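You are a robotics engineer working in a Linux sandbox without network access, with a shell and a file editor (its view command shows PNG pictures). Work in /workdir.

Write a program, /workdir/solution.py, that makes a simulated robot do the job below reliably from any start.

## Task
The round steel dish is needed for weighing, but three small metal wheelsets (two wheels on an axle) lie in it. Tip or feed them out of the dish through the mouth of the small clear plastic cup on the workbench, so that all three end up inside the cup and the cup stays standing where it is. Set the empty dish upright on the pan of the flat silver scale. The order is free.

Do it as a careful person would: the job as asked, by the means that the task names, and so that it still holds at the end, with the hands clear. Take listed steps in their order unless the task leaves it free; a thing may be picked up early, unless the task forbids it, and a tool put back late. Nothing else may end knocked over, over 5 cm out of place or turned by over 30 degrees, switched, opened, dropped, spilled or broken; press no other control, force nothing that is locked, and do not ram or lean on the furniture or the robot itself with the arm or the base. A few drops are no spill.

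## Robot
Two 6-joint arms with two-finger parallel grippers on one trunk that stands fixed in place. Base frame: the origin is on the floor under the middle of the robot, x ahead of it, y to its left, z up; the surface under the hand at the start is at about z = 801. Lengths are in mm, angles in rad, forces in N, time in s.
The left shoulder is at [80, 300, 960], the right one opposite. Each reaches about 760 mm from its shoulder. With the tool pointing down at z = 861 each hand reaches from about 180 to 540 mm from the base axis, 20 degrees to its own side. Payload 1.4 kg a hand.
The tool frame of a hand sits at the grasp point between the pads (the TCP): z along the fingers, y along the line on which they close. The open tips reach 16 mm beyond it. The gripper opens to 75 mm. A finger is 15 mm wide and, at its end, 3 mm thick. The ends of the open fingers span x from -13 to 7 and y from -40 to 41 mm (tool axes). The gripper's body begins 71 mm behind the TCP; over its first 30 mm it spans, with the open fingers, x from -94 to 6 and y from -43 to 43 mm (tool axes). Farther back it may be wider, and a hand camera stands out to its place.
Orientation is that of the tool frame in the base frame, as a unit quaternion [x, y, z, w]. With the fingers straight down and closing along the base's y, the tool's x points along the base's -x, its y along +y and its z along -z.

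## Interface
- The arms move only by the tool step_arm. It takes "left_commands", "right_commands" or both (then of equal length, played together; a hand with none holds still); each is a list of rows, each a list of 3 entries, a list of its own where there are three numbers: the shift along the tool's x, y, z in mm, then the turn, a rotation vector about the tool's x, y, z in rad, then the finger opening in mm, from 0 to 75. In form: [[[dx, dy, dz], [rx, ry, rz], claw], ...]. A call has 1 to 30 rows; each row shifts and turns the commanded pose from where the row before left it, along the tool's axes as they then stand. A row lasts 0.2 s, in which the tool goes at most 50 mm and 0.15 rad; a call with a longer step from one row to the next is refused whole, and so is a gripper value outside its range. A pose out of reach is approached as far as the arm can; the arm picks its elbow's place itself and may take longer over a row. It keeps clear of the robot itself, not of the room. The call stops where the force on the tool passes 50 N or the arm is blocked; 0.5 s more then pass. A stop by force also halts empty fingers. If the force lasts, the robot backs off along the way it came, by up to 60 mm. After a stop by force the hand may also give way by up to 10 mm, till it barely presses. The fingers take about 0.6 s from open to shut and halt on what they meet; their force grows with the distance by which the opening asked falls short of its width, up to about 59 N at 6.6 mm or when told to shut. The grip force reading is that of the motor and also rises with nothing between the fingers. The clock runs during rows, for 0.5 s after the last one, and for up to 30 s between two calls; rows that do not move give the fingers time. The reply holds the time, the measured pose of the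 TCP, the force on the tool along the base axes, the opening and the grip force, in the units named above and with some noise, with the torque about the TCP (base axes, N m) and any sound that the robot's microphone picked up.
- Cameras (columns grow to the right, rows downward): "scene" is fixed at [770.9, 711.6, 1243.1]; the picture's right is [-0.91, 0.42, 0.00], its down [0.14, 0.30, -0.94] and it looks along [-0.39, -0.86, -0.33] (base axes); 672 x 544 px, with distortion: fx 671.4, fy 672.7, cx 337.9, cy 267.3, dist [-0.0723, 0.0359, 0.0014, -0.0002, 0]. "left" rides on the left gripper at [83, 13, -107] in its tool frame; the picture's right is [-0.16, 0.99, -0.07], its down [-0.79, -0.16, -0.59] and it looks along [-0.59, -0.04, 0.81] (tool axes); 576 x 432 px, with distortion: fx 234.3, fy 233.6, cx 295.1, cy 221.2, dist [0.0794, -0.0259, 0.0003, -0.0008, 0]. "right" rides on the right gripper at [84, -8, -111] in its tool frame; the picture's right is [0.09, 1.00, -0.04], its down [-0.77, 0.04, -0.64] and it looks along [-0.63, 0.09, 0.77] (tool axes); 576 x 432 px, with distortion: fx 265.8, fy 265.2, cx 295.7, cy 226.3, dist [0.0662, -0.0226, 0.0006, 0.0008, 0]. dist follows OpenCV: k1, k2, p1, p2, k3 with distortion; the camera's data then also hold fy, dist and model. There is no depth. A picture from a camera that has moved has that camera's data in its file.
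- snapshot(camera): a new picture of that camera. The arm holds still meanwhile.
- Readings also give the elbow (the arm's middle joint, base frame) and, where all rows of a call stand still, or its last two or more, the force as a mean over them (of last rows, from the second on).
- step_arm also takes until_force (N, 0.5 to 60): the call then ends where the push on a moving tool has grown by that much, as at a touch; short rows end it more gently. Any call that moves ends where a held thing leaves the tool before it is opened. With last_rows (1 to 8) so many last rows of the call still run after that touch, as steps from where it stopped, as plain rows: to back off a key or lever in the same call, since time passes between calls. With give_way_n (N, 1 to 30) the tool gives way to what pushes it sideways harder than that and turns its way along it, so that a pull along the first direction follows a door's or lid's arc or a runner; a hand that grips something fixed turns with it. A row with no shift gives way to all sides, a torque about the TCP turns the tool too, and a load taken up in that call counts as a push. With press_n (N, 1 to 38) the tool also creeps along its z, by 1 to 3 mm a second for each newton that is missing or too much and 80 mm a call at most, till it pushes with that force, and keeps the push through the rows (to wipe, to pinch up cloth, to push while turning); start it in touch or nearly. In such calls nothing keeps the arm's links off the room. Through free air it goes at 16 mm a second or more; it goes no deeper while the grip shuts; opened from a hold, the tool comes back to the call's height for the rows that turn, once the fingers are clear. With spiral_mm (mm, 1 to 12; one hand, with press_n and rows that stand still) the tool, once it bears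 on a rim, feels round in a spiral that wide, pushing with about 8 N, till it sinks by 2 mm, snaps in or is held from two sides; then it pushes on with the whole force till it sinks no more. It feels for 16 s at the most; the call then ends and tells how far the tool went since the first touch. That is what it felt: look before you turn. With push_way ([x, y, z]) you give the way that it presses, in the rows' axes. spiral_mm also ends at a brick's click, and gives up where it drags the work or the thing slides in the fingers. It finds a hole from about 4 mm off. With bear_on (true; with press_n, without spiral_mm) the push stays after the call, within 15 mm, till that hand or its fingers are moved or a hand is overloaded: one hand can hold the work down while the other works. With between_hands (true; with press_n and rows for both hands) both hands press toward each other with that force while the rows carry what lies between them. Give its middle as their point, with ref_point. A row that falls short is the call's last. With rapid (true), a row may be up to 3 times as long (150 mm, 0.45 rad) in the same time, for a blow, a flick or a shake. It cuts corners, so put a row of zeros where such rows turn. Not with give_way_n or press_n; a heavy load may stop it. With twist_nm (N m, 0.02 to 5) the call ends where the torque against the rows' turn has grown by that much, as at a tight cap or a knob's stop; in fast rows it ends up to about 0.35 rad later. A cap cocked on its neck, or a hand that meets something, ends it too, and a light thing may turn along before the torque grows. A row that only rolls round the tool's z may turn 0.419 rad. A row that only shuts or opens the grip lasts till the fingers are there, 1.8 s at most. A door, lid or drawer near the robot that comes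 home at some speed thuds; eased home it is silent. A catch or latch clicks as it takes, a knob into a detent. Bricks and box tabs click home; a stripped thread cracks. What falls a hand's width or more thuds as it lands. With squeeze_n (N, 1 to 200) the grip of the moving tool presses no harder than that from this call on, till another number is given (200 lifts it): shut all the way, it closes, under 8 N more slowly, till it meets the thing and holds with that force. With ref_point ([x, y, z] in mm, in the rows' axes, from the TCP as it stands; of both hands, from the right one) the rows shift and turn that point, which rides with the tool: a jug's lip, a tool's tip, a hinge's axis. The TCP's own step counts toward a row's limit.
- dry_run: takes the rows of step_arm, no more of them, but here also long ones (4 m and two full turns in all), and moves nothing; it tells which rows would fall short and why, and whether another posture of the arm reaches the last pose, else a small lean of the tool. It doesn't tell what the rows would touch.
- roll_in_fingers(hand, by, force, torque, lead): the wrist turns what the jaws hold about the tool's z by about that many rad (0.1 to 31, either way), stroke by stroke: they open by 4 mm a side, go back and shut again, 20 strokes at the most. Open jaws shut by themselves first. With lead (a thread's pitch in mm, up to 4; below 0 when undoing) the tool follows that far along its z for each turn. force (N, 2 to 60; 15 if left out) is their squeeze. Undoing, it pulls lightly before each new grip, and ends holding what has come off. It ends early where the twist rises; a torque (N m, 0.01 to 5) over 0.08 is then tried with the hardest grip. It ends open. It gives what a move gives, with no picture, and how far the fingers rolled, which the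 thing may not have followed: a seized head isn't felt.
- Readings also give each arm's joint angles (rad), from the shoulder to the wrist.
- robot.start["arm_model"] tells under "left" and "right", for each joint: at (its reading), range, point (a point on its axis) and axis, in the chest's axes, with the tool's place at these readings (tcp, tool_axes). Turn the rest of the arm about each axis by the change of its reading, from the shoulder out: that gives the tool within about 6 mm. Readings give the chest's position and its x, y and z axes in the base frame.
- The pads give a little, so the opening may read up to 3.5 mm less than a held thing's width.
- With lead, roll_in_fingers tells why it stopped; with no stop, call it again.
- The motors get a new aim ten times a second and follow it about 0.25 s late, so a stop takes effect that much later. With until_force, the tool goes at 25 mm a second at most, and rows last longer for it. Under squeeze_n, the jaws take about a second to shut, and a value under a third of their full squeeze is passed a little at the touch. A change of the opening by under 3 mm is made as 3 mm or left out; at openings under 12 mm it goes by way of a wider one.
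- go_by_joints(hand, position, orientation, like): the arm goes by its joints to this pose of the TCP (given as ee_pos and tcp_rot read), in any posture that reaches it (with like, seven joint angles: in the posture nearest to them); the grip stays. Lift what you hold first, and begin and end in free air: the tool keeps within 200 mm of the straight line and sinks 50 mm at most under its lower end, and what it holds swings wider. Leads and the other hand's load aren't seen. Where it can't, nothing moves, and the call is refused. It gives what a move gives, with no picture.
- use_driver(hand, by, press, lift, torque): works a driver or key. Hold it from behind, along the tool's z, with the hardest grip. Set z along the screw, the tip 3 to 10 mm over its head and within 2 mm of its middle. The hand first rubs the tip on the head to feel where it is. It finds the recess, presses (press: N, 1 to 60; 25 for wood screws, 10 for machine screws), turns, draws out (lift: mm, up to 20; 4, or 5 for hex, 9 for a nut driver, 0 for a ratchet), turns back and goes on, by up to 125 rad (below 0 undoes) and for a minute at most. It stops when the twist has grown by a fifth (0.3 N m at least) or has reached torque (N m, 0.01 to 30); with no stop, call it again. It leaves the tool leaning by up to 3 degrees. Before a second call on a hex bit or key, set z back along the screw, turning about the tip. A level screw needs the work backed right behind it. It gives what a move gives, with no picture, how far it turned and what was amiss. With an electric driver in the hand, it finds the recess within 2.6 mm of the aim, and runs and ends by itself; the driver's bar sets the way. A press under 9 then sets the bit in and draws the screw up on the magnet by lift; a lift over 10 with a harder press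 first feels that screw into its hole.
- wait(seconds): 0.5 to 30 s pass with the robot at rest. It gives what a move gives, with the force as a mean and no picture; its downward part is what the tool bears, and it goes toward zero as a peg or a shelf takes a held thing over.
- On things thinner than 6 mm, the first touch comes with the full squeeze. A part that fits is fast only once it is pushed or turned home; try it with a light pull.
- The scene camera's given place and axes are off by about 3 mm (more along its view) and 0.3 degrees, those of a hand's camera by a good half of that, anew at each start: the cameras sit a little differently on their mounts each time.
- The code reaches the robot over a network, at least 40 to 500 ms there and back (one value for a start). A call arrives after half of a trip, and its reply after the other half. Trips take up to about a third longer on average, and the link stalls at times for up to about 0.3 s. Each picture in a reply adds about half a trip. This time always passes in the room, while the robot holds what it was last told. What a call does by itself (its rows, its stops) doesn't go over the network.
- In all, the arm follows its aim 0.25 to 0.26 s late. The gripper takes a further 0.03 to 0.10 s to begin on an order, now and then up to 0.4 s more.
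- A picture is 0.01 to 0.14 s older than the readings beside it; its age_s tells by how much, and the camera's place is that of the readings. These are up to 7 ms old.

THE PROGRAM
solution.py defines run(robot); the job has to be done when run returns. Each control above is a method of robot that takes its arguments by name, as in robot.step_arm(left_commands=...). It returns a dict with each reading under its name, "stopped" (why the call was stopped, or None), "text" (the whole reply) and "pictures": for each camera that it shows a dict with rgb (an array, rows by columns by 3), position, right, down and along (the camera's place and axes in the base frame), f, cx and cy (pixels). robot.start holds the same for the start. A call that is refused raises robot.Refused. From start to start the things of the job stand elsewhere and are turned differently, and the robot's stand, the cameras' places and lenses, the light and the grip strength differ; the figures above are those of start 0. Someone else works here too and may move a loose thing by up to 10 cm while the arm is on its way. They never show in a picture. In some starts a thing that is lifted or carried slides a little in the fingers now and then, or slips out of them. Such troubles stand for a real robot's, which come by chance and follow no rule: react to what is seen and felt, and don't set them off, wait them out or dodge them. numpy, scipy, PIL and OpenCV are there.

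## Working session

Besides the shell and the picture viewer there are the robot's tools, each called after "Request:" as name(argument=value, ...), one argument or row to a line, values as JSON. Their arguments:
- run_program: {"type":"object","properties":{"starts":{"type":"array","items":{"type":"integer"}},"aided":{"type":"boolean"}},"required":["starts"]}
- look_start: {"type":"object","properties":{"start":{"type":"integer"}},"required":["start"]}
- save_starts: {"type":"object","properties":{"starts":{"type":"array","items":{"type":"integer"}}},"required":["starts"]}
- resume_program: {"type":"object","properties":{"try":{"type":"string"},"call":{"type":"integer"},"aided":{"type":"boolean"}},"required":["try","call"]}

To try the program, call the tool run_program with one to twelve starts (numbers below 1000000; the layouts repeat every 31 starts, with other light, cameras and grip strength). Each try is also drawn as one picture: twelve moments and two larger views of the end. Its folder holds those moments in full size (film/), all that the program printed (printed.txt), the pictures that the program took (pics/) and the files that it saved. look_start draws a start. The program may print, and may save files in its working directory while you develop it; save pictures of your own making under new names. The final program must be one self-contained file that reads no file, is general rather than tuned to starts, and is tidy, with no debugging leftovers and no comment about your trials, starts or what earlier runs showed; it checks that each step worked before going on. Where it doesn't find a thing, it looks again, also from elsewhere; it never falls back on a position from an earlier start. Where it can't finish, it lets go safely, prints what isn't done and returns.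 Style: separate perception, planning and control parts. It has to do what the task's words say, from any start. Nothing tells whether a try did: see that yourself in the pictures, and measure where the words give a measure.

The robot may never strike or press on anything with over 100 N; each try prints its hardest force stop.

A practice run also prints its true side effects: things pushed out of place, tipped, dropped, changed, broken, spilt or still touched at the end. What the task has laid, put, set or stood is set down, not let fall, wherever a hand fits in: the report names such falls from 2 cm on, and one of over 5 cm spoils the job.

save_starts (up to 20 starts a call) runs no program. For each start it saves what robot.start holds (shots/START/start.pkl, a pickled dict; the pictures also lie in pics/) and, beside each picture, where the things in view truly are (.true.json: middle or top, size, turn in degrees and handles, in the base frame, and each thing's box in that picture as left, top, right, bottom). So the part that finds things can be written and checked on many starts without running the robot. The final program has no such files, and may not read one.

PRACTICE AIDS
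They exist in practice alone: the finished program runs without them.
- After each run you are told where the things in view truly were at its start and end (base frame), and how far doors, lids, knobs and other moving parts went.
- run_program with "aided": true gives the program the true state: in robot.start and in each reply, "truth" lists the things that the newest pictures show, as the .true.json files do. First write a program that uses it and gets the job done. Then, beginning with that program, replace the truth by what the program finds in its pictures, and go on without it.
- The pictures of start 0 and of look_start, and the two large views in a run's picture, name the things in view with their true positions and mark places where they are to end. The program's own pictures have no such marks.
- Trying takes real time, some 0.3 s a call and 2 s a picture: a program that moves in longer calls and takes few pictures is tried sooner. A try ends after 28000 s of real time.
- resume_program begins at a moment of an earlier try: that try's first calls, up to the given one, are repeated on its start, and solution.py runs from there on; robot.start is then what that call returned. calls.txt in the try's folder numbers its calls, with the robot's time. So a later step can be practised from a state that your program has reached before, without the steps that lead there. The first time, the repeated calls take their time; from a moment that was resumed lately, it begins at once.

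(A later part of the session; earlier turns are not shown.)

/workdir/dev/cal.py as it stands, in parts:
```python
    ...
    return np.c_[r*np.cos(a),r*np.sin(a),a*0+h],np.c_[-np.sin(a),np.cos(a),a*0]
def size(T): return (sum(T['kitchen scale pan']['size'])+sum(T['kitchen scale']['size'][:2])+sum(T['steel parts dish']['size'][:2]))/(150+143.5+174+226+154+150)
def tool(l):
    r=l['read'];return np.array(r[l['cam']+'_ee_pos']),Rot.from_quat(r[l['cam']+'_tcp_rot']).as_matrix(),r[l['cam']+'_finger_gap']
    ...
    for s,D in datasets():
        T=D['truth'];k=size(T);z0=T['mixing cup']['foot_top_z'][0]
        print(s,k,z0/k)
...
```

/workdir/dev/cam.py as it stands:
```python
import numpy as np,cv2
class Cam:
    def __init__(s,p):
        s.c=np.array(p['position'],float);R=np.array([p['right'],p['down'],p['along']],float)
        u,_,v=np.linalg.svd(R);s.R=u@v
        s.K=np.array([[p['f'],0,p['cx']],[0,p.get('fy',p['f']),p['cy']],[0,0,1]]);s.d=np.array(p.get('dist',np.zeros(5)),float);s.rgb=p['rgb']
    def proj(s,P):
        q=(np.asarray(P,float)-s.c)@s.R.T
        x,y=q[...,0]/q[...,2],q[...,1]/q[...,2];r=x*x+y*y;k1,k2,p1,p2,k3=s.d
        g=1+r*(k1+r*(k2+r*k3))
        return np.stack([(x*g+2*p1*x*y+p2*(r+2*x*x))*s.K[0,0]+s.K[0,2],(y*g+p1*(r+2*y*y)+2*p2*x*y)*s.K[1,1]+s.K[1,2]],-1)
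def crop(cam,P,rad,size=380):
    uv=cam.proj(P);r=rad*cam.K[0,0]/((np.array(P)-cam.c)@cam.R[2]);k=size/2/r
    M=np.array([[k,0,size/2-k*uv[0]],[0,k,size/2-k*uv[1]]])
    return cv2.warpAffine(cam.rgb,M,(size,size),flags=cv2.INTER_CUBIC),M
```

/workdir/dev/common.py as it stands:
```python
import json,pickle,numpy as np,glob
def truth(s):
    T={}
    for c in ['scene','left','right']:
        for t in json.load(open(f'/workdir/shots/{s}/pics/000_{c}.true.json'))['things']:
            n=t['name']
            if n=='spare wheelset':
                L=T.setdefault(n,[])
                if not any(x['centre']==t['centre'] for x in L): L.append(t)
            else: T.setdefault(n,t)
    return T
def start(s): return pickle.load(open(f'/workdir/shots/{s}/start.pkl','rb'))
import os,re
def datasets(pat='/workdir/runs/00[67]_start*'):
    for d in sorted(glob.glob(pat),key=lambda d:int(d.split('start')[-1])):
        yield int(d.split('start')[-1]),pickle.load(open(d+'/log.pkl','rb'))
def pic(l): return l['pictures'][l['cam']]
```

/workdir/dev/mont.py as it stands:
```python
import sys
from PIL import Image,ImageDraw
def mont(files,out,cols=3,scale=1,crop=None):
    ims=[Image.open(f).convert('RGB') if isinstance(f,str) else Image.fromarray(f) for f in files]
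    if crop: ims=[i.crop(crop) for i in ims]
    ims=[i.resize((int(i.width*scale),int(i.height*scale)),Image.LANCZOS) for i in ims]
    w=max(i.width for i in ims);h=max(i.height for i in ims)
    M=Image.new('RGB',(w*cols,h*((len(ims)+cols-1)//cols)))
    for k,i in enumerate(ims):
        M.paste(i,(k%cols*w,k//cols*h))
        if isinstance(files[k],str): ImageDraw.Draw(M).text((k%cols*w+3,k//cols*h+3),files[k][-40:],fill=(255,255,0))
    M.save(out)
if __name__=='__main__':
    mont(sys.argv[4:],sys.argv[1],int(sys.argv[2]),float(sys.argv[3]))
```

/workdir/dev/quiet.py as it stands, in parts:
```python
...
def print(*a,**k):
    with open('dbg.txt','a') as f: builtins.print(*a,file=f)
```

View /tmp/a.png

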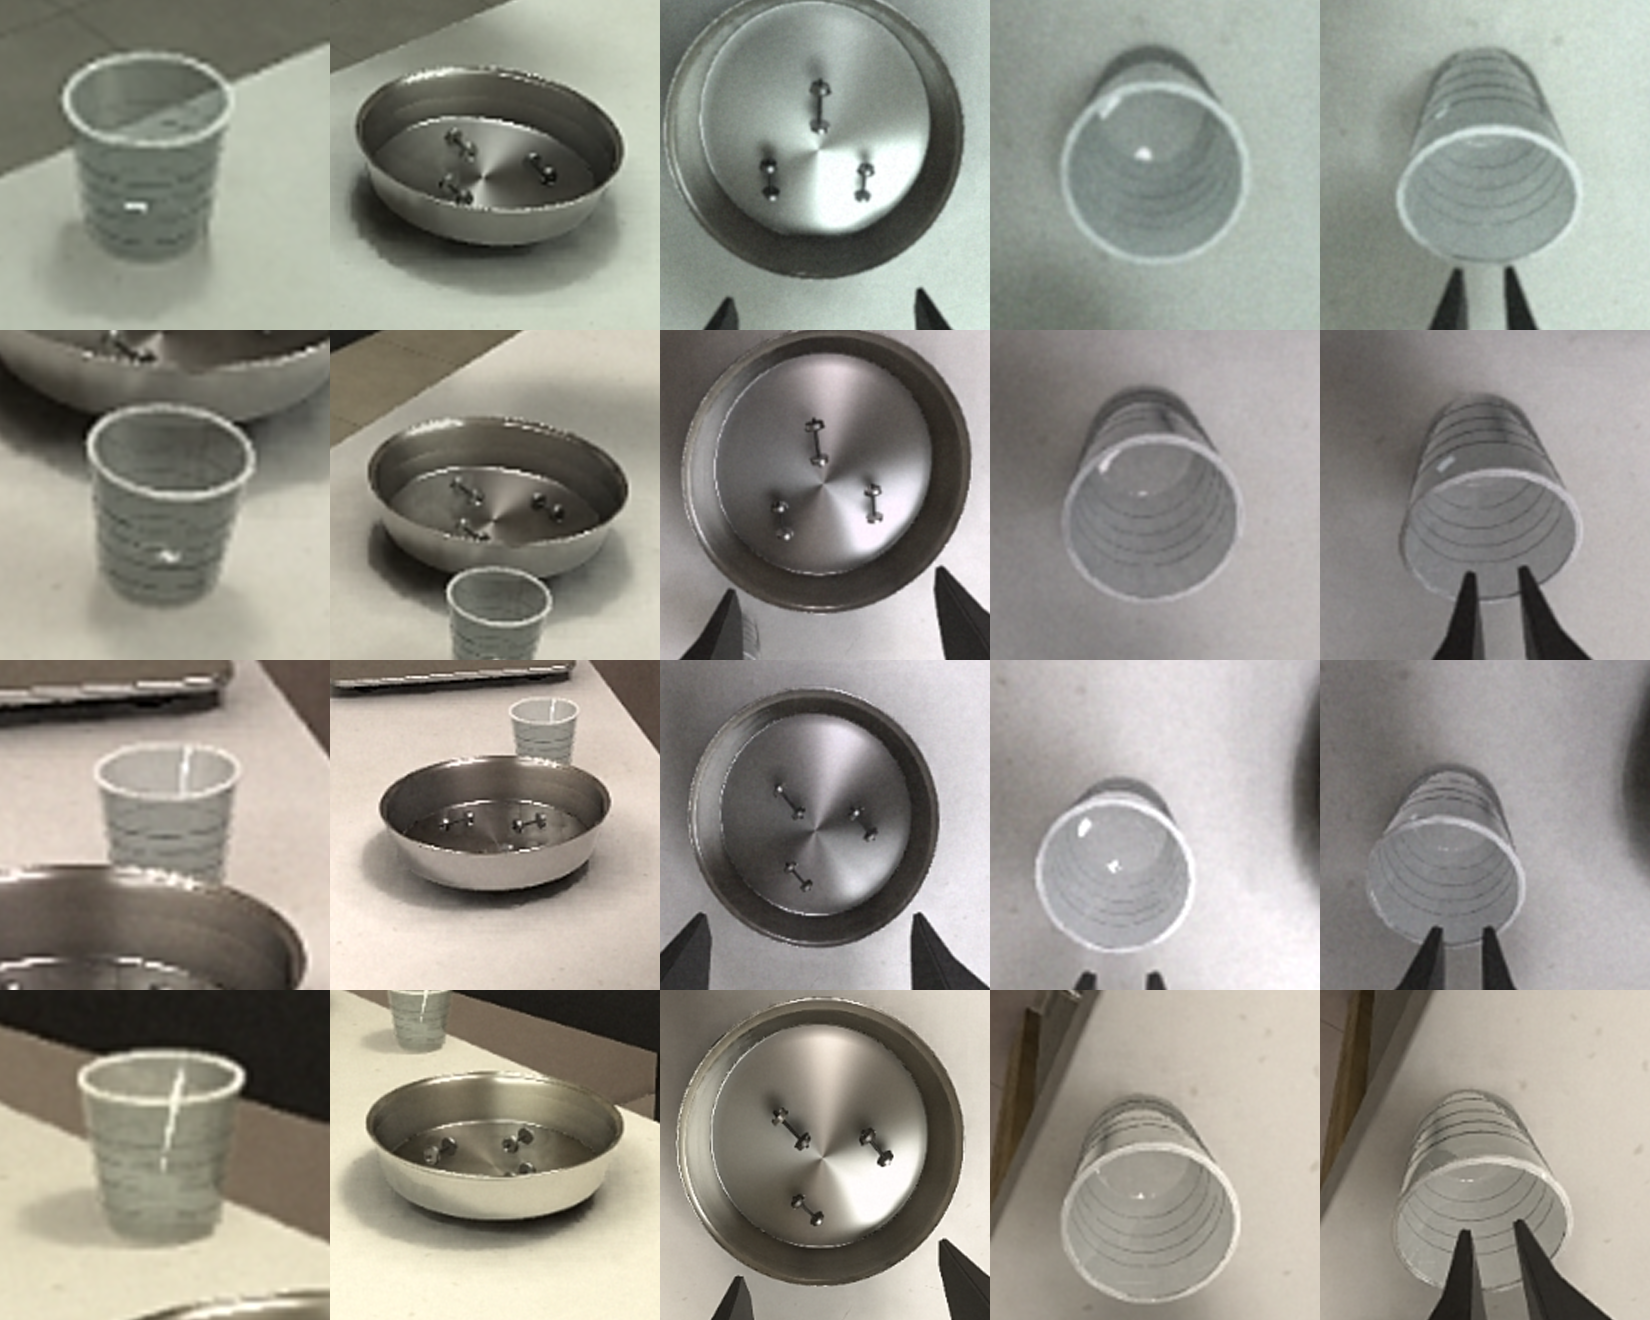

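```bash
mkdir -p /workdir/src; cd /workdir/src; cat > p0.py <<'E'
from dataclasses import dataclass, replace

import cv2
import numpy as np
from scipy.ndimage import gaussian_filter1d
from scipy.spatial.transform import Rotation

UP = np.array([0.0, 0.0, 1.0])
TIP = np.array([-1.0, 0.0, 16.0])       # middle of the fingertips, tool frame


def rot(vector):
    return Rotation.from_rotvec(vector).as_matrix()


def rotvec(matrix):
    return Rotation.from_matrix(matrix).as_rotvec()


def heading(angle):
    """Level unit vector(s) at the given angle(s) from the base's x axis."""
    return np.stack([np.cos(angle), np.sin(angle), np.zeros_like(angle)], -1)


def wrap(angle, period=2 * np.pi):
    return (angle + period / 2) % period - period / 2


def apart(a, b):
    """Level distance between two points."""
    return float(np.hypot(a[0] - b[0], a[1] - b[1]))


def at_height(point, z):
    return np.array([point[0], point[1], z], float)

E
cat > p1.py <<'E'

# ======================================================================
# Perception
# ======================================================================

EDGE, LIGHT_LINE, DARK_LINE = range(3)


def sample(image, uv):
    """Bilinear values of an image at pixel positions of shape (rows, columns, 2)."""
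    return cv2.remap(image, uv.astype(np.float32), None, cv2.INTER_LINEAR)


def blur(image, sigma):
    return cv2.GaussianBlur(image, (0, 0), sigma)


def level_grid(centre, half, step):
    """Square grid of points round a centre; rows run along y, columns along x."""
    ticks = np.arange(-int(half / step), int(half / step) + 1) * step
    x, y = np.meshgrid(ticks, ticks)
    return np.stack([x, y, 0 * x], -1) + centre


def peaks(score, spacing, count):
    """Row and column of the highest local maxima."""
    top = (score >= cv2.dilate(score, np.ones((spacing, spacing)))) & (score > 0)
    return sorted(zip(*np.nonzero(top)), key=lambda at: -score[at])[:count]


class View:
    """One picture, its camera model and the part that the gripper leaves free."""

    def __init__(self, picture, hand=None):
        self.origin = np.array(picture["position"], float)
        self.axes = Rotation.from_matrix([picture[k] for k in ("right", "down", "along")]).as_matrix()
        self.focal = np.array([picture["f"], picture.get("fy", picture["f"])])
        self.middle = np.array([picture["cx"], picture["cy"]])
        self.dist = picture.get("dist", np.zeros(5))
        self.colour = np.log(np.asarray(picture["rgb"], np.float32) + 20)
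        self.grey = self.colour.mean(2)
        self.free = np.zeros_like(self.grey)
        self.free[3:-3, 3:-3] = 1
        self.on_hand = hand is not None
        self.pivot = self.origin
        if self.on_hand:
            self._hide_gripper(*hand)

    def _hide_gripper(self, position, axes, gap):
        self.pivot = position + axes @ TIP
        hulls = [[(x, y, z) for x in (-94, 10) for y in (-62, 62) for z in (-55, -100)]]
        for side in (1, -1):
            hulls.append([(x, side * (gap / 2 + y), z)
                          for xs, ys, z in (((-8, 7), (-2, 5), 18), ((-45, 10), (-2, 25), -55))
                          for x in xs for y in ys])
        for hull in hulls:
            corners = self.project(np.array(hull) @ axes.T + position, limit=np.inf)
            cv2.fillConvexPoly(self.free, cv2.convexHull(corners.astype(np.int32)), 0)

    def project(self, points, lean=None, limit=3.0):
        """Pixels of points. `lean` is the error in the hand's attitude, about its fingertips."""
        if lean is not None:
            points = (points - self.pivot) @ rot([*lean, 0]).T + self.pivot
        local = (points - self.origin) @ self.axes.T
        depth = np.maximum(local[..., 2], 1)
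        x, y = local[..., 0] / depth, local[..., 1] / depth
        k1, k2, p1, p2, k3 = self.dist
        r = np.minimum(x * x + y * y, 3.0)
        gain = np.where(r < limit, 1 + r * (k1 + r * (k2 + r * k3)), 2)
        u = x * gain + 2 * p1 * x * y + p2 * (r + 2 * x * x)
        v = y * gain + 2 * p2 * x * y + p1 * (r + 2 * y * y)
        return np.clip(np.stack([u, v], -1) * self.focal + self.middle, -9000, 9000)

    def normals(self, points, tangents, lean=None):
        """Pixels of curve points and the curve's unit normals in the picture."""
        uv = self.project(points, lean)
        along = self.project(points + 0.5 * tangents, lean) - uv
        along /= np.linalg.norm(along, axis=-1, keepdims=True) + 1e-9
        return uv, along[..., ::-1] * [1, -1]

    @cached_property
    def strokes(self):
        """Direction of the local contrast as a doubled angle, of length 0 (flat) to 1."""
        smooth = blur(self.grey, 0.8)
        gy, gx = np.gradient(smooth)
        power = blur(gx * gx + gy * gy, 0.8)
        field = blur(np.dstack([gx * gx - gy * gy, 2 * gx * gy]), 0.8)
        return field * (self.free / (power + 2 * self.noise ** 2))[..., None]

    @cached_property
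    def noise(self):
        """Brightness slope that grain alone produces."""
        slope = np.hypot(*np.gradient(blur(self.grey, 0.8)))
        lit = (self.free > 0) & (self.grey >= np.median(self.grey))
        return max(float(np.median(slope[lit])), 0.003)


@dataclass
class Pose:
    """Where a thing stands: its foot, its size against the nominal one and its turn."""
    foot: np.ndarray
    size: float = 1.0
    yaw: float = 0.0
    lean: tuple = (0.0, 0.0)
    score: float = 0.0

    def place(self, points):
        return np.asarray(points, float) @ rot(UP * self.yaw).T * self.size + self.foot

    def local(self, points):
        return (points - self.foot) @ rot(UP * self.yaw) / self.size


def curve(points, tangents, kind, weight):
    """Rows of a model outline: point, tangent, kind of mark and weight."""
    ones = np.ones(len(points))
    return np.column_stack([points, tangents * ones[:, None], kind * ones, weight * ones])


def circle(radius, height, count, kind, weight=1.0, centre=(0, 0)):
    angles = np.arange(count) * 2 * np.pi / count
    return curve(heading(angles) * radius + [*centre, height], heading(angles + np.pi / 2), kind, weight)


class Dish:
    name = "dish"
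    RADIUS, HEIGHT, FLOOR_RADIUS, FLOOR = 74.5, 42.5, 61.0, 15.0
    yaws = (0.0,)

    @classmethod
    def outline(cls, eye):
        floor = circle(cls.FLOOR_RADIUS, cls.FLOOR, 72, EDGE)
        sight = eye - floor[:, :3]
        at_rim = floor[:, :2] + sight[:, :2] * (cls.HEIGHT - cls.FLOOR) / sight[:, 2:]
        inside = np.linalg.norm(at_rim, axis=1) < cls.RADIUS - 4
        return np.vstack([circle(cls.RADIUS, cls.HEIGHT, 90, EDGE), floor[inside]])


class Cup:
    name = "cup"
    RADIUS, HEIGHT, FOOT_RADIUS, TOP_RADIUS = 25.0, 51.0, 18.5, 24.5
    RINGS = (10, 17, 24, 31, 38)
    yaws = (0.0,)

    @classmethod
    def outline(cls, eye):
        flare = (cls.TOP_RADIUS - cls.FOOT_RADIUS) / cls.HEIGHT
        bearing = np.arctan2(eye[1], eye[0])
        grazing = (cls.FOOT_RADIUS + flare * eye[2]) / max(np.hypot(*eye[:2]), 1)
        foot = circle(cls.FOOT_RADIUS, 0.0, 32, EDGE, 0.5)
        parts = [circle(cls.RADIUS, cls.HEIGHT, 60, LIGHT_LINE),
                 foot[foot[:, :3] @ heading(bearing) > grazing * cls.FOOT_RADIUS]]
        parts += [circle(cls.FOOT_RADIUS + flare * h, h, 32, DARK_LINE, 0.15) for h in cls.RINGS]
        if grazing < 0.8:
            for side in (1, -1):
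                out = heading(bearing + side * np.arccos(grazing))
                points = [out * (cls.FOOT_RADIUS + flare * h) + UP * h for h in cls.RINGS]
                parts.append(curve(points, out * flare + UP, EDGE, 2.0))
        return np.vstack(parts)


class Scale:
    name = "scale"
    HALF, CORNER, HEIGHT, PAN = np.array([112.0, 86.0]), 20.0, 18.5, 18.5
    DISPLAY, DISPLAY_HALF = (-91.5, -2.5), np.array([12.5, 30.5])
    BUTTON, BUTTON_RADIUS = (-93.0, -58.0), 10.5
    yaws = np.radians(np.arange(-44, 45, 4))

    @classmethod
    def outline(cls, eye):
        parts = [circle(cls.BUTTON_RADIUS, cls.HEIGHT, 16, EDGE, centre=cls.BUTTON)]
        for quarter, signs in enumerate([(1, 1), (-1, 1), (-1, -1), (1, -1)]):
            arc = circle(cls.CORNER, cls.HEIGHT, 24, EDGE, centre=(cls.HALF - cls.CORNER) * signs)
            parts.append(arc[6 * quarter + 1:6 * quarter + 6])
            out, along = heading(quarter * np.pi / 2), heading((quarter + 1) * np.pi / 2)
            for centre, half, cut, step in (((0, 0), cls.HALF, cls.CORNER, 7), (cls.DISPLAY, cls.DISPLAY_HALF, 3, 5)):
                length = abs(along[:2]) @ half - cut
                marks = np.linspace(-length, length, round(2 * length / step) + 1)
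                middle = out * (abs(out[:2]) @ half) + [*centre, cls.HEIGHT]
                parts.append(curve(middle + np.outer(marks, along), along, EDGE, 1.0))
        return np.vstack(parts)


def trace(view, outline, pose):
    return view.normals(pose.place(outline[:, :3]), outline[:, 3:6] @ rot(UP * pose.yaw).T, pose.lean)


def doubled(normals):
    x, y = normals.T
    return np.column_stack([x * x - y * y, 2 * x * y])


def agreement(view, model, pose):
    """How well the picture's contrast follows the model's outline, from 0 to 1."""
    outline = model.outline(pose.local(view.origin))
    uv, normals = trace(view, outline, pose)
    weight = outline[:, 7]
    match = (sample(view.strokes, uv[None])[0] * doubled(normals)).sum(1)
    shown = sample(view.free, uv[None])[0] @ weight
    return float(match @ weight / max(shown, 0.75 * weight.sum()))


def candidates(view, model, guess, reach, yaws, count):
    """Slide the outline over the bench round a guess; the places where it fits best."""
    step = 2.0
    cells = int(reach / step)
    rim = int(np.hypot(*model.outline(UP * 500)[:, :2].T).max() * guess.size / step) + 2
    pixel = np.linalg.norm(view.origin - guess.foot) / view.focal[0]
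    field = blur(view.strokes, max(1.5 / pixel, 0.6))
    layers, found = {}, []
    for yaw in yaws:
        pose = replace(guess, yaw=yaw)
        outline = model.outline(pose.local(view.origin))
        weights = doubled(trace(view, outline, pose)[1]) * outline[:, 7:] / outline[:, 7].sum()
        score = np.zeros((2 * cells + 1,) * 2, np.float32)
        for offset, weight in zip(pose.place(outline[:, :3]) - pose.foot, weights.astype(np.float32)):
            height = round(offset[2])
            if height not in layers:
                grid = level_grid(guess.foot + UP * offset[2], (cells + rim) * step, step)
                layers[height] = cv2.split(sample(field, view.project(grid, guess.lean)))
            column, row = np.round(offset[:2] / step).astype(int) + rim
            for layer, part in zip(layers[height], weight):
                score += part * layer[row:row + 2 * cells + 1, column:column + 2 * cells + 1]
        for row, column in peaks(score, 7, count):
            foot = guess.foot + step * np.array([column - cells, row - cells, 0])
            found.append(replace(pose, foot=foot, score=score[row, column]))
    return sorted(found, key=lambda p: -p.score)[:count]


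def match_marks(view, outline, pose, window):
    """For each outline point the nearest strong mark across it: pixel, normal and weight."""
    uv, normals = trace(view, outline, pose)
    offsets = np.arange(-2 * window - 3, 2 * window + 3.1, 0.25)
    across = uv[:, None] + offsets[:, None] * normals[:, None]
    along = normals[:, None, ::-1] * [1, -1]
    profile = sum(sample(view.grey, across + shift * along) for shift in (-1.2, 0, 1.2)) / 3
    slope = 4 * np.gradient(gaussian_filter1d(profile, 3, axis=1), axis=1)
    bend = 8 * np.gradient(gaussian_filter1d(slope, 3, axis=1), axis=1)
    response = np.choose(outline[:, 6:7].astype(int), [abs(slope), -bend, bend]).clip(0)
    response *= cv2.erode(sample(view.free, across), np.ones((1, 13))) > 0.99
    crest = response >= cv2.dilate(response, np.ones((1, 3)))
    best = np.argmax(np.sqrt(response) * crest * np.exp(-0.5 * (offsets / window) ** 2), axis=1)
    rows = np.arange(len(uv))
    strength = response[rows, best] ** 2
    return across[rows, best], normals, outline[:, 7] * strength / (strength + 4 * view.noise ** 2)


def refine(view, model, start, prior, spread):
    """Fit the outline to the picture. `spread` bounds height, size and lean about the prior."""
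    def pack(pose):
        return np.array([*pose.foot, pose.size, pose.yaw, *pose.lean])

    def unpack(values):
        return Pose(values[:3], values[3], values[4], tuple(values[5:]))

    def pixels(values):
        return view.project(unpack(values).place(outline[:, :3]), values[5:])

    height, size, lean = spread
    turn = 10 if len(model.yaws) > 1 else 1e-5
    lean = lean if view.on_hand else 1e-5
    firmness = np.array([1e3, 1e3, height, size, turn, lean, lean]) ** -2.0
    nudges = np.array([0.1, 0.1, 0.1, 1e-3, 1e-3, 1e-3, 1e-3])
    values = pack(start)
    for window in (5, 4, 3, 2.5, 2, 1.5, 1.5):
        outline = model.outline(unpack(values).local(view.origin))
        marks, normals, weight = match_marks(view, outline, unpack(values), window)
        here = pixels(values)
        jacobian = np.column_stack([((pixels(values + d) - here) * normals).sum(1) for d in np.diag(nudges)]) / nudges
        miss = ((marks - here) * normals).sum(1)
        change = np.zeros(7)
        for tolerance in (window, window / 2, window / 3):
            trust = 0.5 * weight / (1 + ((miss - jacobian @ change) / tolerance) ** 2)
            change = np.linalg.solve((jacobian.T * trust) @ jacobian + np.diag(firmness),
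                                     jacobian.T @ (trust * miss) + firmness * (pack(prior) - values))
        values = values + change
    pose = unpack(values)
    return replace(pose, score=agreement(view, model, pose))


def locate(view, model, guess, reach, spread):
    """Best fit of a model within reach of a guess; its score tells whether it is there."""
    fits = [refine(view, model, start, guess, spread) for start in candidates(view, model, guess, reach, model.yaws, 5)]
    return max(fits, key=lambda p: p.score, default=replace(guess, score=0.0))
E
sed -i 's/^from dataclasses import dataclass, replace/from dataclasses import dataclass, replace\nfrom functools import cached_property/' p0.py
cd ../dev; cat > P.py <<'E'
from common import *
from mont import mont
from cam import crop,Cam
from cal import size,tool
import time
for f in('p0','p1','p2'):
    if os.path.exists(f'/workdir/src/{f}.py'): exec(compile(open(f'/workdir/src/{f}.py').read(),f'/workdir/src/{f}.py','exec'))
np.set_printoptions(precision=1,suppress=True,linewidth=170)
def view(l):
    v=View(pic(l),None if l['cam']=='scene' else tool(l));v.rgb=pic(l)['rgb'];return v
NAMES={Dish:'steel parts dish',Cup:'mixing cup',Scale:'kitchen scale'}
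def tpose(T,M):
    t=T[NAMES[M]];return Pose(np.array([*t['centre'][:2],T['mixing cup']['foot_top_z'][0]]),size(T),np.radians(t['yaw']+90) if M is Scale else 0.)
def draw(v,M,pose,px=330,text=''):
    o=M.outline(pose.local(v.origin));uv,_=trace(v,o,pose)
    c=(uv.max(0)+uv.min(0))/2;r=min((uv.max(0)-uv.min(0)).max()*.62,400);k=px/2/r
    A=np.array([[k,0,px/2-k*c[0]],[0,k,px/2-k*c[1]]]);im=cv2.warpAffine(v.rgb,A,(px,px),flags=cv2.INTER_CUBIC)
    for p in uv*k+A[:,2]:cv2.circle(im,tuple((p*16).round().astype(int)),14,(255,0,0),-1,cv2.LINE_AA,4)
    cv2.putText(im,text,(3,14),0,.45,(255,255,0));return im
E
cat > t1.py <<'E'
from P import *
R=[];A=[]
for s,D in datasets():
    T=D['truth']
    for i,l in enumerate(D['log']):
        v=view(l)
        for M in (Dish,Cup,Scale):
            g=tpose(T,M);o=M.outline(g.local(v.origin));uv,_=trace(v,o,g)
            vis=sample(v.free,uv[None])[0].mean()
            if vis<.6:continue
            t=time.time();p=locate(v,M,g,60,(6,.003,.05))
            R.append((s,i,l['cam'],l['tag'],M.name,vis,p.__dict__))
            if s in(1,5):print(s,l['cam'],l['tag'],M.name,'vis %.2f sc %.2f'%(vis,p.score),p.foot-g.foot,np.degrees(p.lean),'%.1f'%np.degrees(p.yaw-g.yaw),'%.2fs'%(time.time()-t))
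            if s==5:A.append(draw(v,M,p,270,l['tag']))
pickle.dump(R,open('/tmp/fits.pkl','wb'));mont(A,'/tmp/a.png',7)
E
python t1.py
```

```text
1 scene parked dish vis 1.00 sc 0.87 [  3.7 -15.7   9.6] [0. 0.] -0.0 0.08s
1 scene parked cup vis 1.00 sc 0.73 [ 0.5 -7.7  4.1] [0. 0.] -0.0 0.10s
1 scene parked scale vis 1.00 sc 0.82 [ 5.3 -8.6  5.9] [-0.  0.] -0.4 0.14s
1 left survey dish vis 0.94 sc 0.94 [-11.9   5.6   0.9] [0.4 2.2] -0.0 0.07s
1 left survey cup vis 1.00 sc 0.68 [1.  5.3 5.6] [-1.   1.6] 0.0 0.09s
1 left survey cup vis 1.00 sc 0.82 [-10.3   5.8   3.5] [3.1 1.5] -0.0 0.10s
1 left dish_hi dish vis 1.00 sc 0.89 [ 0.6 -1.7  3.2] [-1.   3.8] -0.0 0.08s
1 left dish_lo dish vis 0.86 sc 0.85 [-0.3 -1.8  2. ] [-1.1  3.2] -0.0 0.08s
1 left wheel dish vis 0.92 sc 0.78 [-1.3 -0.1  1.4] [1.2 2.1] 0.0 0.08s
1 left wheel dish vis 0.84 sc 0.88 [-7.7  0.8  4.5] [-1.9  1.2] -0.0 0.08s
1 left wheel dish vis 0.69 sc 0.81 [-3.6  1.5  2. ] [3.6 3.5] -0.0 0.08s
1 left wheel cup vis 0.64 sc 0.53 [13.4 -3.7 -1.9] [-2.5  1.9] 0.0 0.10s
1 left cup_hi dish vis 0.94 sc 0.88 [-23.4   8.8   3.6] [-0.5  1.4] -0.0 0.07s
1 left cup_hi cup vis 1.00 sc 0.82 [-5.5  5.   5.6] [0.  1.4] -0.0 0.09s
1 left cup_hi scale vis 0.70 sc 0.73 [17.9 22.2  2.4] [-0.1  2.7] 5.1 0.14s
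1 left cup_mid dish vis 0.74 sc 0.72 [-28.5   3.8  -9.1] [-0.3 -1.7] -0.0 0.07s
1 left cup_mid cup vis 1.00 sc 0.77 [-4.   5.1  2.5] [-0.8  1.7] 0.0 0.09s
1 left cup_mid scale vis 0.73 sc 0.70 [13.1 30.4  3.2] [-0.6  3.1] 5.4 0.13s
1 left cup_lo dish vis 0.68 sc 0.75 [-27.7  13.   -5.7] [-4.1 -3.4] 0.0 0.07s
1 left cup_lo cup vis 0.95 sc 0.77 [-3.6  5.1  1.5] [-0.7  1.9] 0.0 0.10s
1 left cup_lo scale vis 0.68 sc 0.65 [12.1 34.1  3.6] [-0.7  3. ] 5.6 0.14s
1 right survey scale vis 0.84 sc 0.65 [ 1.  -5.  -0.7] [3.  1.1] -2.0 0.14s
1 right survey scale vis 0.87 sc 0.77 [ 5.2 -2.   0.4] [2.1 3.6] -2.0 0.15s
1 right scale scale vis 0.91 sc 0.72 [ 4.2 -5.  -2.7] [3.3 1.6] -1.6 0.15s
1 right rim dish vis 1.00 sc 0.89 [-1.5 -5.7  1.6] [2.8 0.7] -0.0 0.07s
1 right rim cup vis 1.00 sc 0.70 [ 2.6 -0.1 -0.2] [1.1 3.8] 0.0 0.10s
1 right rim dish vis 1.00 sc 0.86 [ 2.4 -4.8  0.5] [2.9 0.8] 0.0 0.07s
1 right rim cup vis 1.00 sc 0.80 [-4.1 -0.3 11.2] [2.4 0.7] -0.0 0.09s
5 scene parked dish vis 1.00 sc 0.81 [13.3  3.2 12.2] [-0.  0.] -0.0 0.07s
5 scene parked cup vis 1.00 sc 0.70 [ 5.5 -1.7  5.2] [-0.  0.] -0.0 0.09s
5 scene parked scale vis 1.00 sc 0.68 [21.2 20.6 12.7] [-0.  0.] 2.0 0.14s
5 left survey cup vis 1.00 sc 0.68 [ 2.3 -1.9  6.6] [-3.3 -3.9] -0.0 0.11s
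5 left survey cup vis 1.00 sc 0.72 [ -2.5 -15.6  10.1] [-5.9 -3.6] 0.0 0.10s
5 left dish_hi dish vis 1.00 sc 0.59 [ 28.5 -20.8 -11.9] [ 3.1 -9. ] 0.0 0.07s
5 left dish_lo dish vis 0.81 sc 0.49 [ 56.4 -38.9   6.9] [ 3.7 -0.4] -0.0 0.07s
5 left wheel dish vis 0.89 sc 0.44 [ 44.4 -35.3  -2.1] [ 0.7 -2.1] 0.0 0.07s
5 left wheel dish vis 0.87 sc 0.60 [ 19.6 -19.    5.3] [0.3 1.2] -0.0 0.07s
5 left wheel dish vis 0.72 sc 0.44 [ 16.4 -15.8   3.1] [-1.   4.3] -0.0 0.07s
5 left cup_hi dish vis 1.00 sc 0.74 [ 12.2 -22.4  -5.5] [-0.8 -4.4] 0.0 0.07s
5 left cup_hi cup vis 1.00 sc 0.72 [  3.9 -15.7   9.6] [-5.6 -5.7] -0.0 0.09s
5 left cup_hi scale vis 0.67 sc 0.41 [-19.4 -46.2  -1.4] [-0.7 -2.1] 1.1 0.13s
5 left cup_mid dish vis 0.83 sc 0.65 [ 36.9 -26.5  12.2] [-0.4  1.7] 0.0 0.06s
5 left cup_mid cup vis 0.99 sc 0.69 [ -0.9 -15.2  11.2] [-4.1 -6. ] -0.0 0.09s
5 left cup_mid scale vis 0.66 sc 0.44 [-24.5 -59.5   2.5] [ 0.8 -1.8] 3.3 0.13s
5 left cup_lo dish vis 0.73 sc 0.60 [ 44.9 -29.6   4.2] [0.  1.2] -0.0 0.06s
5 left cup_lo cup vis 0.94 sc 0.65 [ -0.6 -15.1  10.4] [-3.8 -5.3] 0.0 0.09s
5 left cup_lo scale vis 0.63 sc 0.45 [-26.7 -46.9   1. ] [ 0.3 -2.4] 2.8 0.13s
5 right survey dish vis 0.70 sc 0.72 [-14.7   2.1  -0.9] [-0.1  1.2] 0.0 0.06s
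5 right survey cup vis 0.92 sc 0.80 [-12.  -13.    0.7] [1.1 1.9] -0.0 0.09s
5 right survey scale vis 0.82 sc 0.82 [6.1 6.4 0.2] [-1.5  3.1] 1.4 0.13s
5 right scale scale vis 0.83 sc 0.72 [ 7.   1.2 -3.6] [-0.9  3. ] 1.5 0.15s
5 right rim dish vis 0.95 sc 0.94 [-1.4 -3.2 -0. ] [-0.3  0.3] -0.0 0.08s
5 right rim cup vis 1.00 sc 0.71 [11.6 -5.4  9. ] [-0.5  2.7] 0.0 0.10s
5 right rim dish vis 0.90 sc 0.92 [-4.5 -6.2  0.9] [-0.2  0.6] -0.0 0.08s
5 right rim cup vis 1.00 sc 0.86 [ 2.2 -3.3  2.5] [-2.3  0.7] -0.0 0.10s
```

View /tmp/a.png

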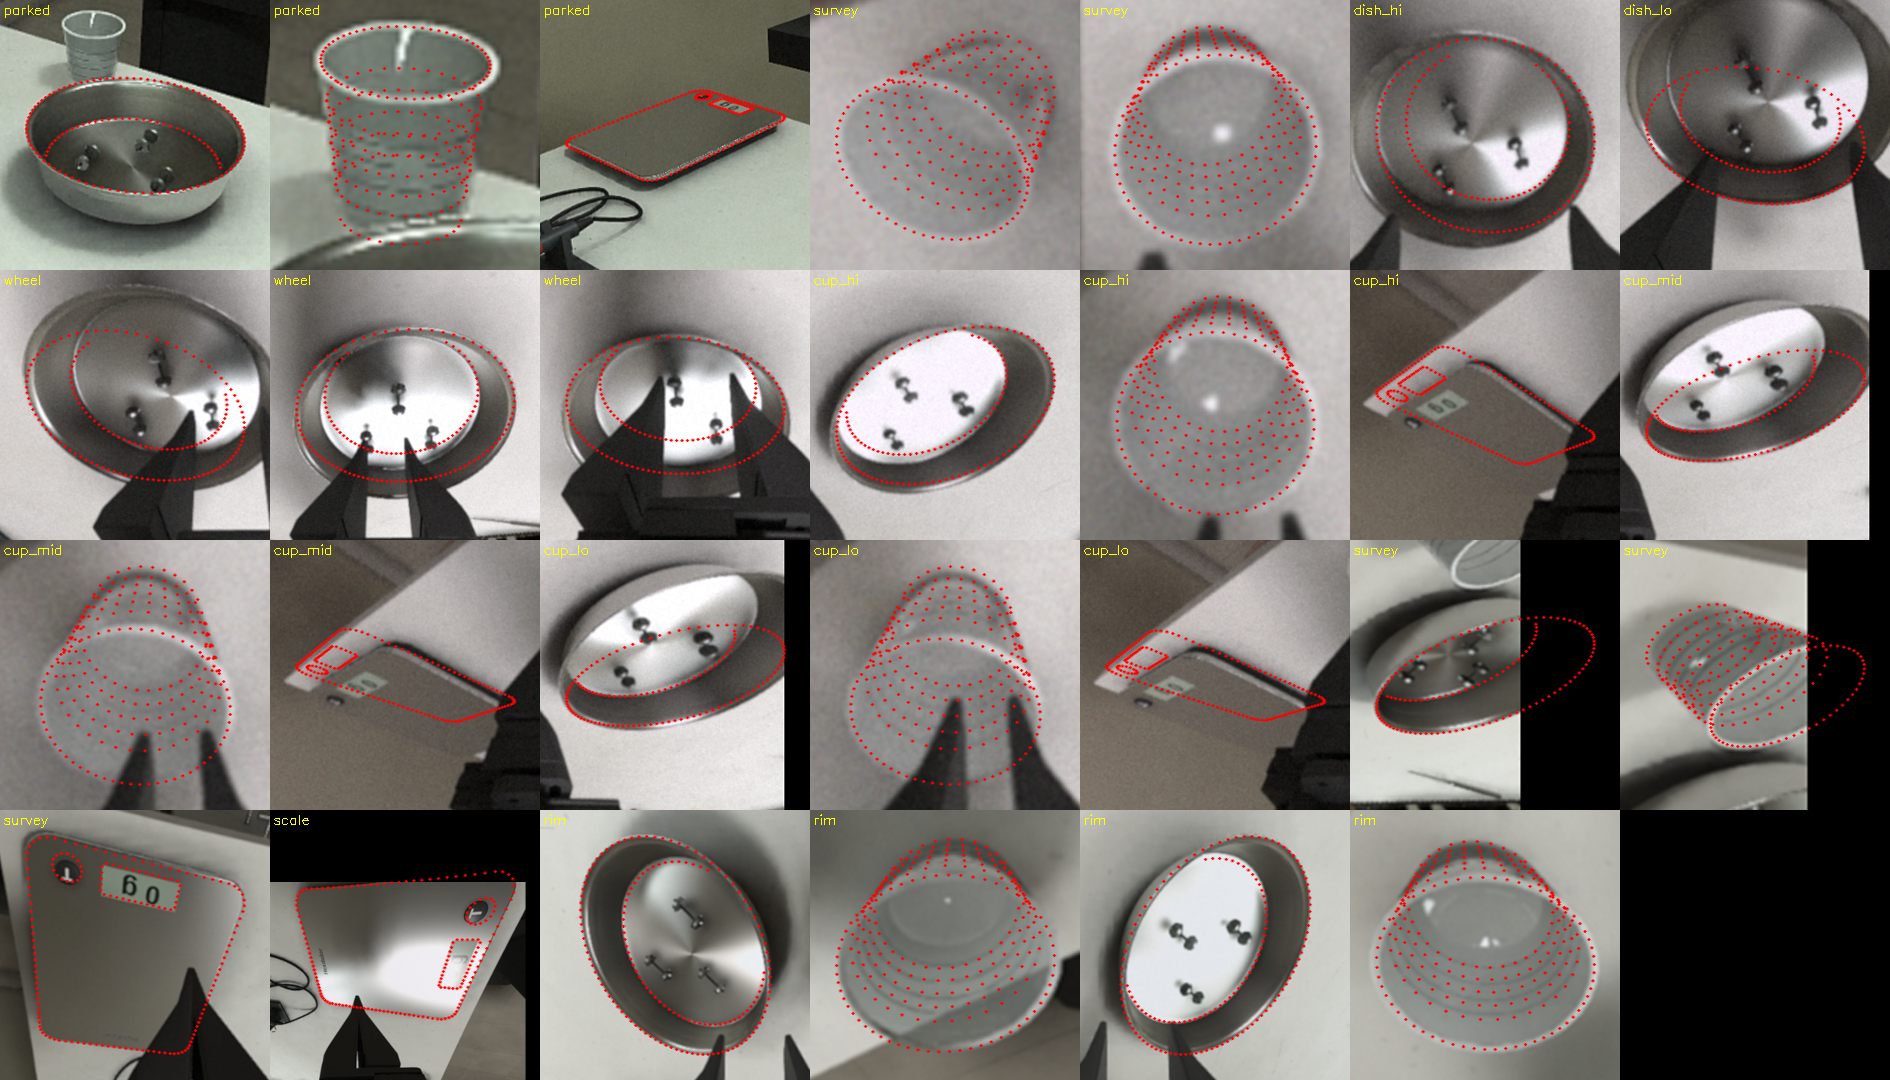

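```bash
cd /workdir/dev; python - <<'E'
p='/workdir/src/p1.py';s=open(p).read()
i=s.index('def locate(')
s=s[:i]+'''def locate(view, model, guess, reach, spread):
    """Best fit of a model within reach of a guess; its score tells whether it is there."""
    def steps(sigma, step):
        return np.arange(-round(1.8 * sigma / step), round(1.8 * sigma / step) + 1) * step

    height, _, lean = spread
    leans = steps(lean, 0.08) if view.on_hand else [0]
    starts = []
    for rise, *tilt in product(steps(height, 10), leans, leans):
        variant = replace(guess, foot=guess.foot + UP * rise, lean=tuple(np.add(guess.lean, tilt)))
        starts += candidates(view, model, variant, reach, model.yaws, 2)
    fits = [refine(view, model, start, guess, spread) for start in sorted(starts, key=lambda p: -p.score)[:8]]
    return max(fits, key=lambda p: p.score, default=replace(guess, score=0.0))
'''
s=s.replace("74.5, 42.5, 61.0, 15.0","74.5, 42.5, 63.0, 15.0").replace("25.0, 51.0, 18.5, 24.5","25.5, 51.0, 18.5, 24.5")
open(p,'w').write(s)
p='/workdir/src/p0.py';s=open(p).read().replace("cached_property\n","cached_property\nfrom itertools import product\n");open(p,'w').write(s)
E
sed -i 's/(6,.003,.05)/(10,.003,.05)/; s/if s in(1,5):print/if s in(5,):print/' t1.py; time python t1.py
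```

```text
5 scene parked dish vis 1.00 sc 0.83 [13.8  3.6 12.3] [ 0. -0.] -0.0 0.11s
5 scene parked cup vis 1.00 sc 0.70 [ 5.4 -1.5  5.1] [-0.  0.] -0.0 0.15s
5 scene parked scale vis 1.00 sc 0.68 [22.9 22.6 13.9] [-0.  0.] 2.0 0.36s
5 left survey cup vis 1.00 sc 0.68 [ 3.9 -5.2  6.4] [-2.2 -3.6] -0.0 0.43s
5 left survey cup vis 1.00 sc 0.72 [ -1.7 -17.8   7.6] [-5.3 -3.2] 0.0 0.42s
5 left dish_hi dish vis 1.00 sc 0.85 [ 24.8 -12.   13.6] [-3.6 -5.9] -0.0 0.29s
5 left dish_lo dish vis 0.81 sc 0.86 [ 23.2 -12.6  12.6] [-3.6 -6.8] 0.0 0.31s
5 left wheel dish vis 0.89 sc 0.94 [ 20.2 -12.5  13.2] [-1.1 -7. ] 0.0 0.30s
5 left wheel dish vis 0.87 sc 0.91 [ 18.6 -18.9  14.7] [-1.6 -6.9] -0.0 0.30s
5 left wheel dish vis 0.71 sc 0.61 [ 16.1 -15.1   9.4] [-1.2 -5.1] -0.0 0.29s
5 left cup_hi dish vis 1.00 sc 0.94 [  5.4 -21.6  11.1] [-4.4 -4.7] 0.0 0.28s
5 left cup_hi cup vis 1.00 sc 0.71 [  5.5 -17.2   7.5] [-5.  -5.2] -0.0 0.42s
5 left cup_hi scale vis 0.67 sc 0.56 [-1.   5.8 13.3] [-4.7 -5.4] 0.0 2.32s
5 left cup_mid dish vis 0.83 sc 0.93 [ -1.1 -20.5  10.1] [-3.7 -4.7] 0.0 0.28s
5 left cup_mid cup vis 0.99 sc 0.69 [  0.4 -16.5   9.4] [-3.6 -5.6] 0.0 0.42s
5 left cup_mid scale vis 0.66 sc 0.61 [ 63.1 -68.6  -2.8] [9.  0.3] 73.2 2.30s
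5 left cup_lo dish vis 0.72 sc 0.93 [ -2.4 -19.8  10.4] [-4.1 -4.8] 0.0 0.27s
5 left cup_lo cup vis 0.94 sc 0.65 [  0.4 -16.    9.2] [-3.5 -5.1] -0.0 0.43s
5 left cup_lo scale vis 0.63 sc 0.62 [ 71.  -68.3  -1.2] [7.6 3. ] 64.3 2.33s
5 right survey dish vis 0.69 sc 0.71 [-17.8  -3.9   4.8] [-0.2  1.9] 0.0 0.27s
5 right survey cup vis 0.92 sc 0.81 [-9.1 -5.9 -4.8] [1.2 2.4] 0.0 0.43s
5 right survey scale vis 0.82 sc 0.82 [ 6.   6.  -1.3] [-1.5  2.9] 1.5 2.35s
5 right scale scale vis 0.83 sc 0.72 [ 7.2  1.2 -3.6] [-0.9  3.1] 1.5 2.38s
5 right rim dish vis 0.95 sc 0.97 [-1.1 -1.8  2.3] [-1.5  0.6] 0.0 0.28s
5 right rim cup vis 1.00 sc 0.75 [ -3.6   0.5 -39. ] [0.1 0.6] 0.0 0.41s
5 right rim dish vis 0.90 sc 0.97 [-1.8 -3.6  3.4] [-1.4  1.9] 0.0 0.29s
5 right rim cup vis 1.00 sc 0.87 [ 3.1 -5.1  0.3] [-1.5  0.7] -0.0 0.43s
real	4m46.049s
user	4m45.935s
sys	0m0.164s
```

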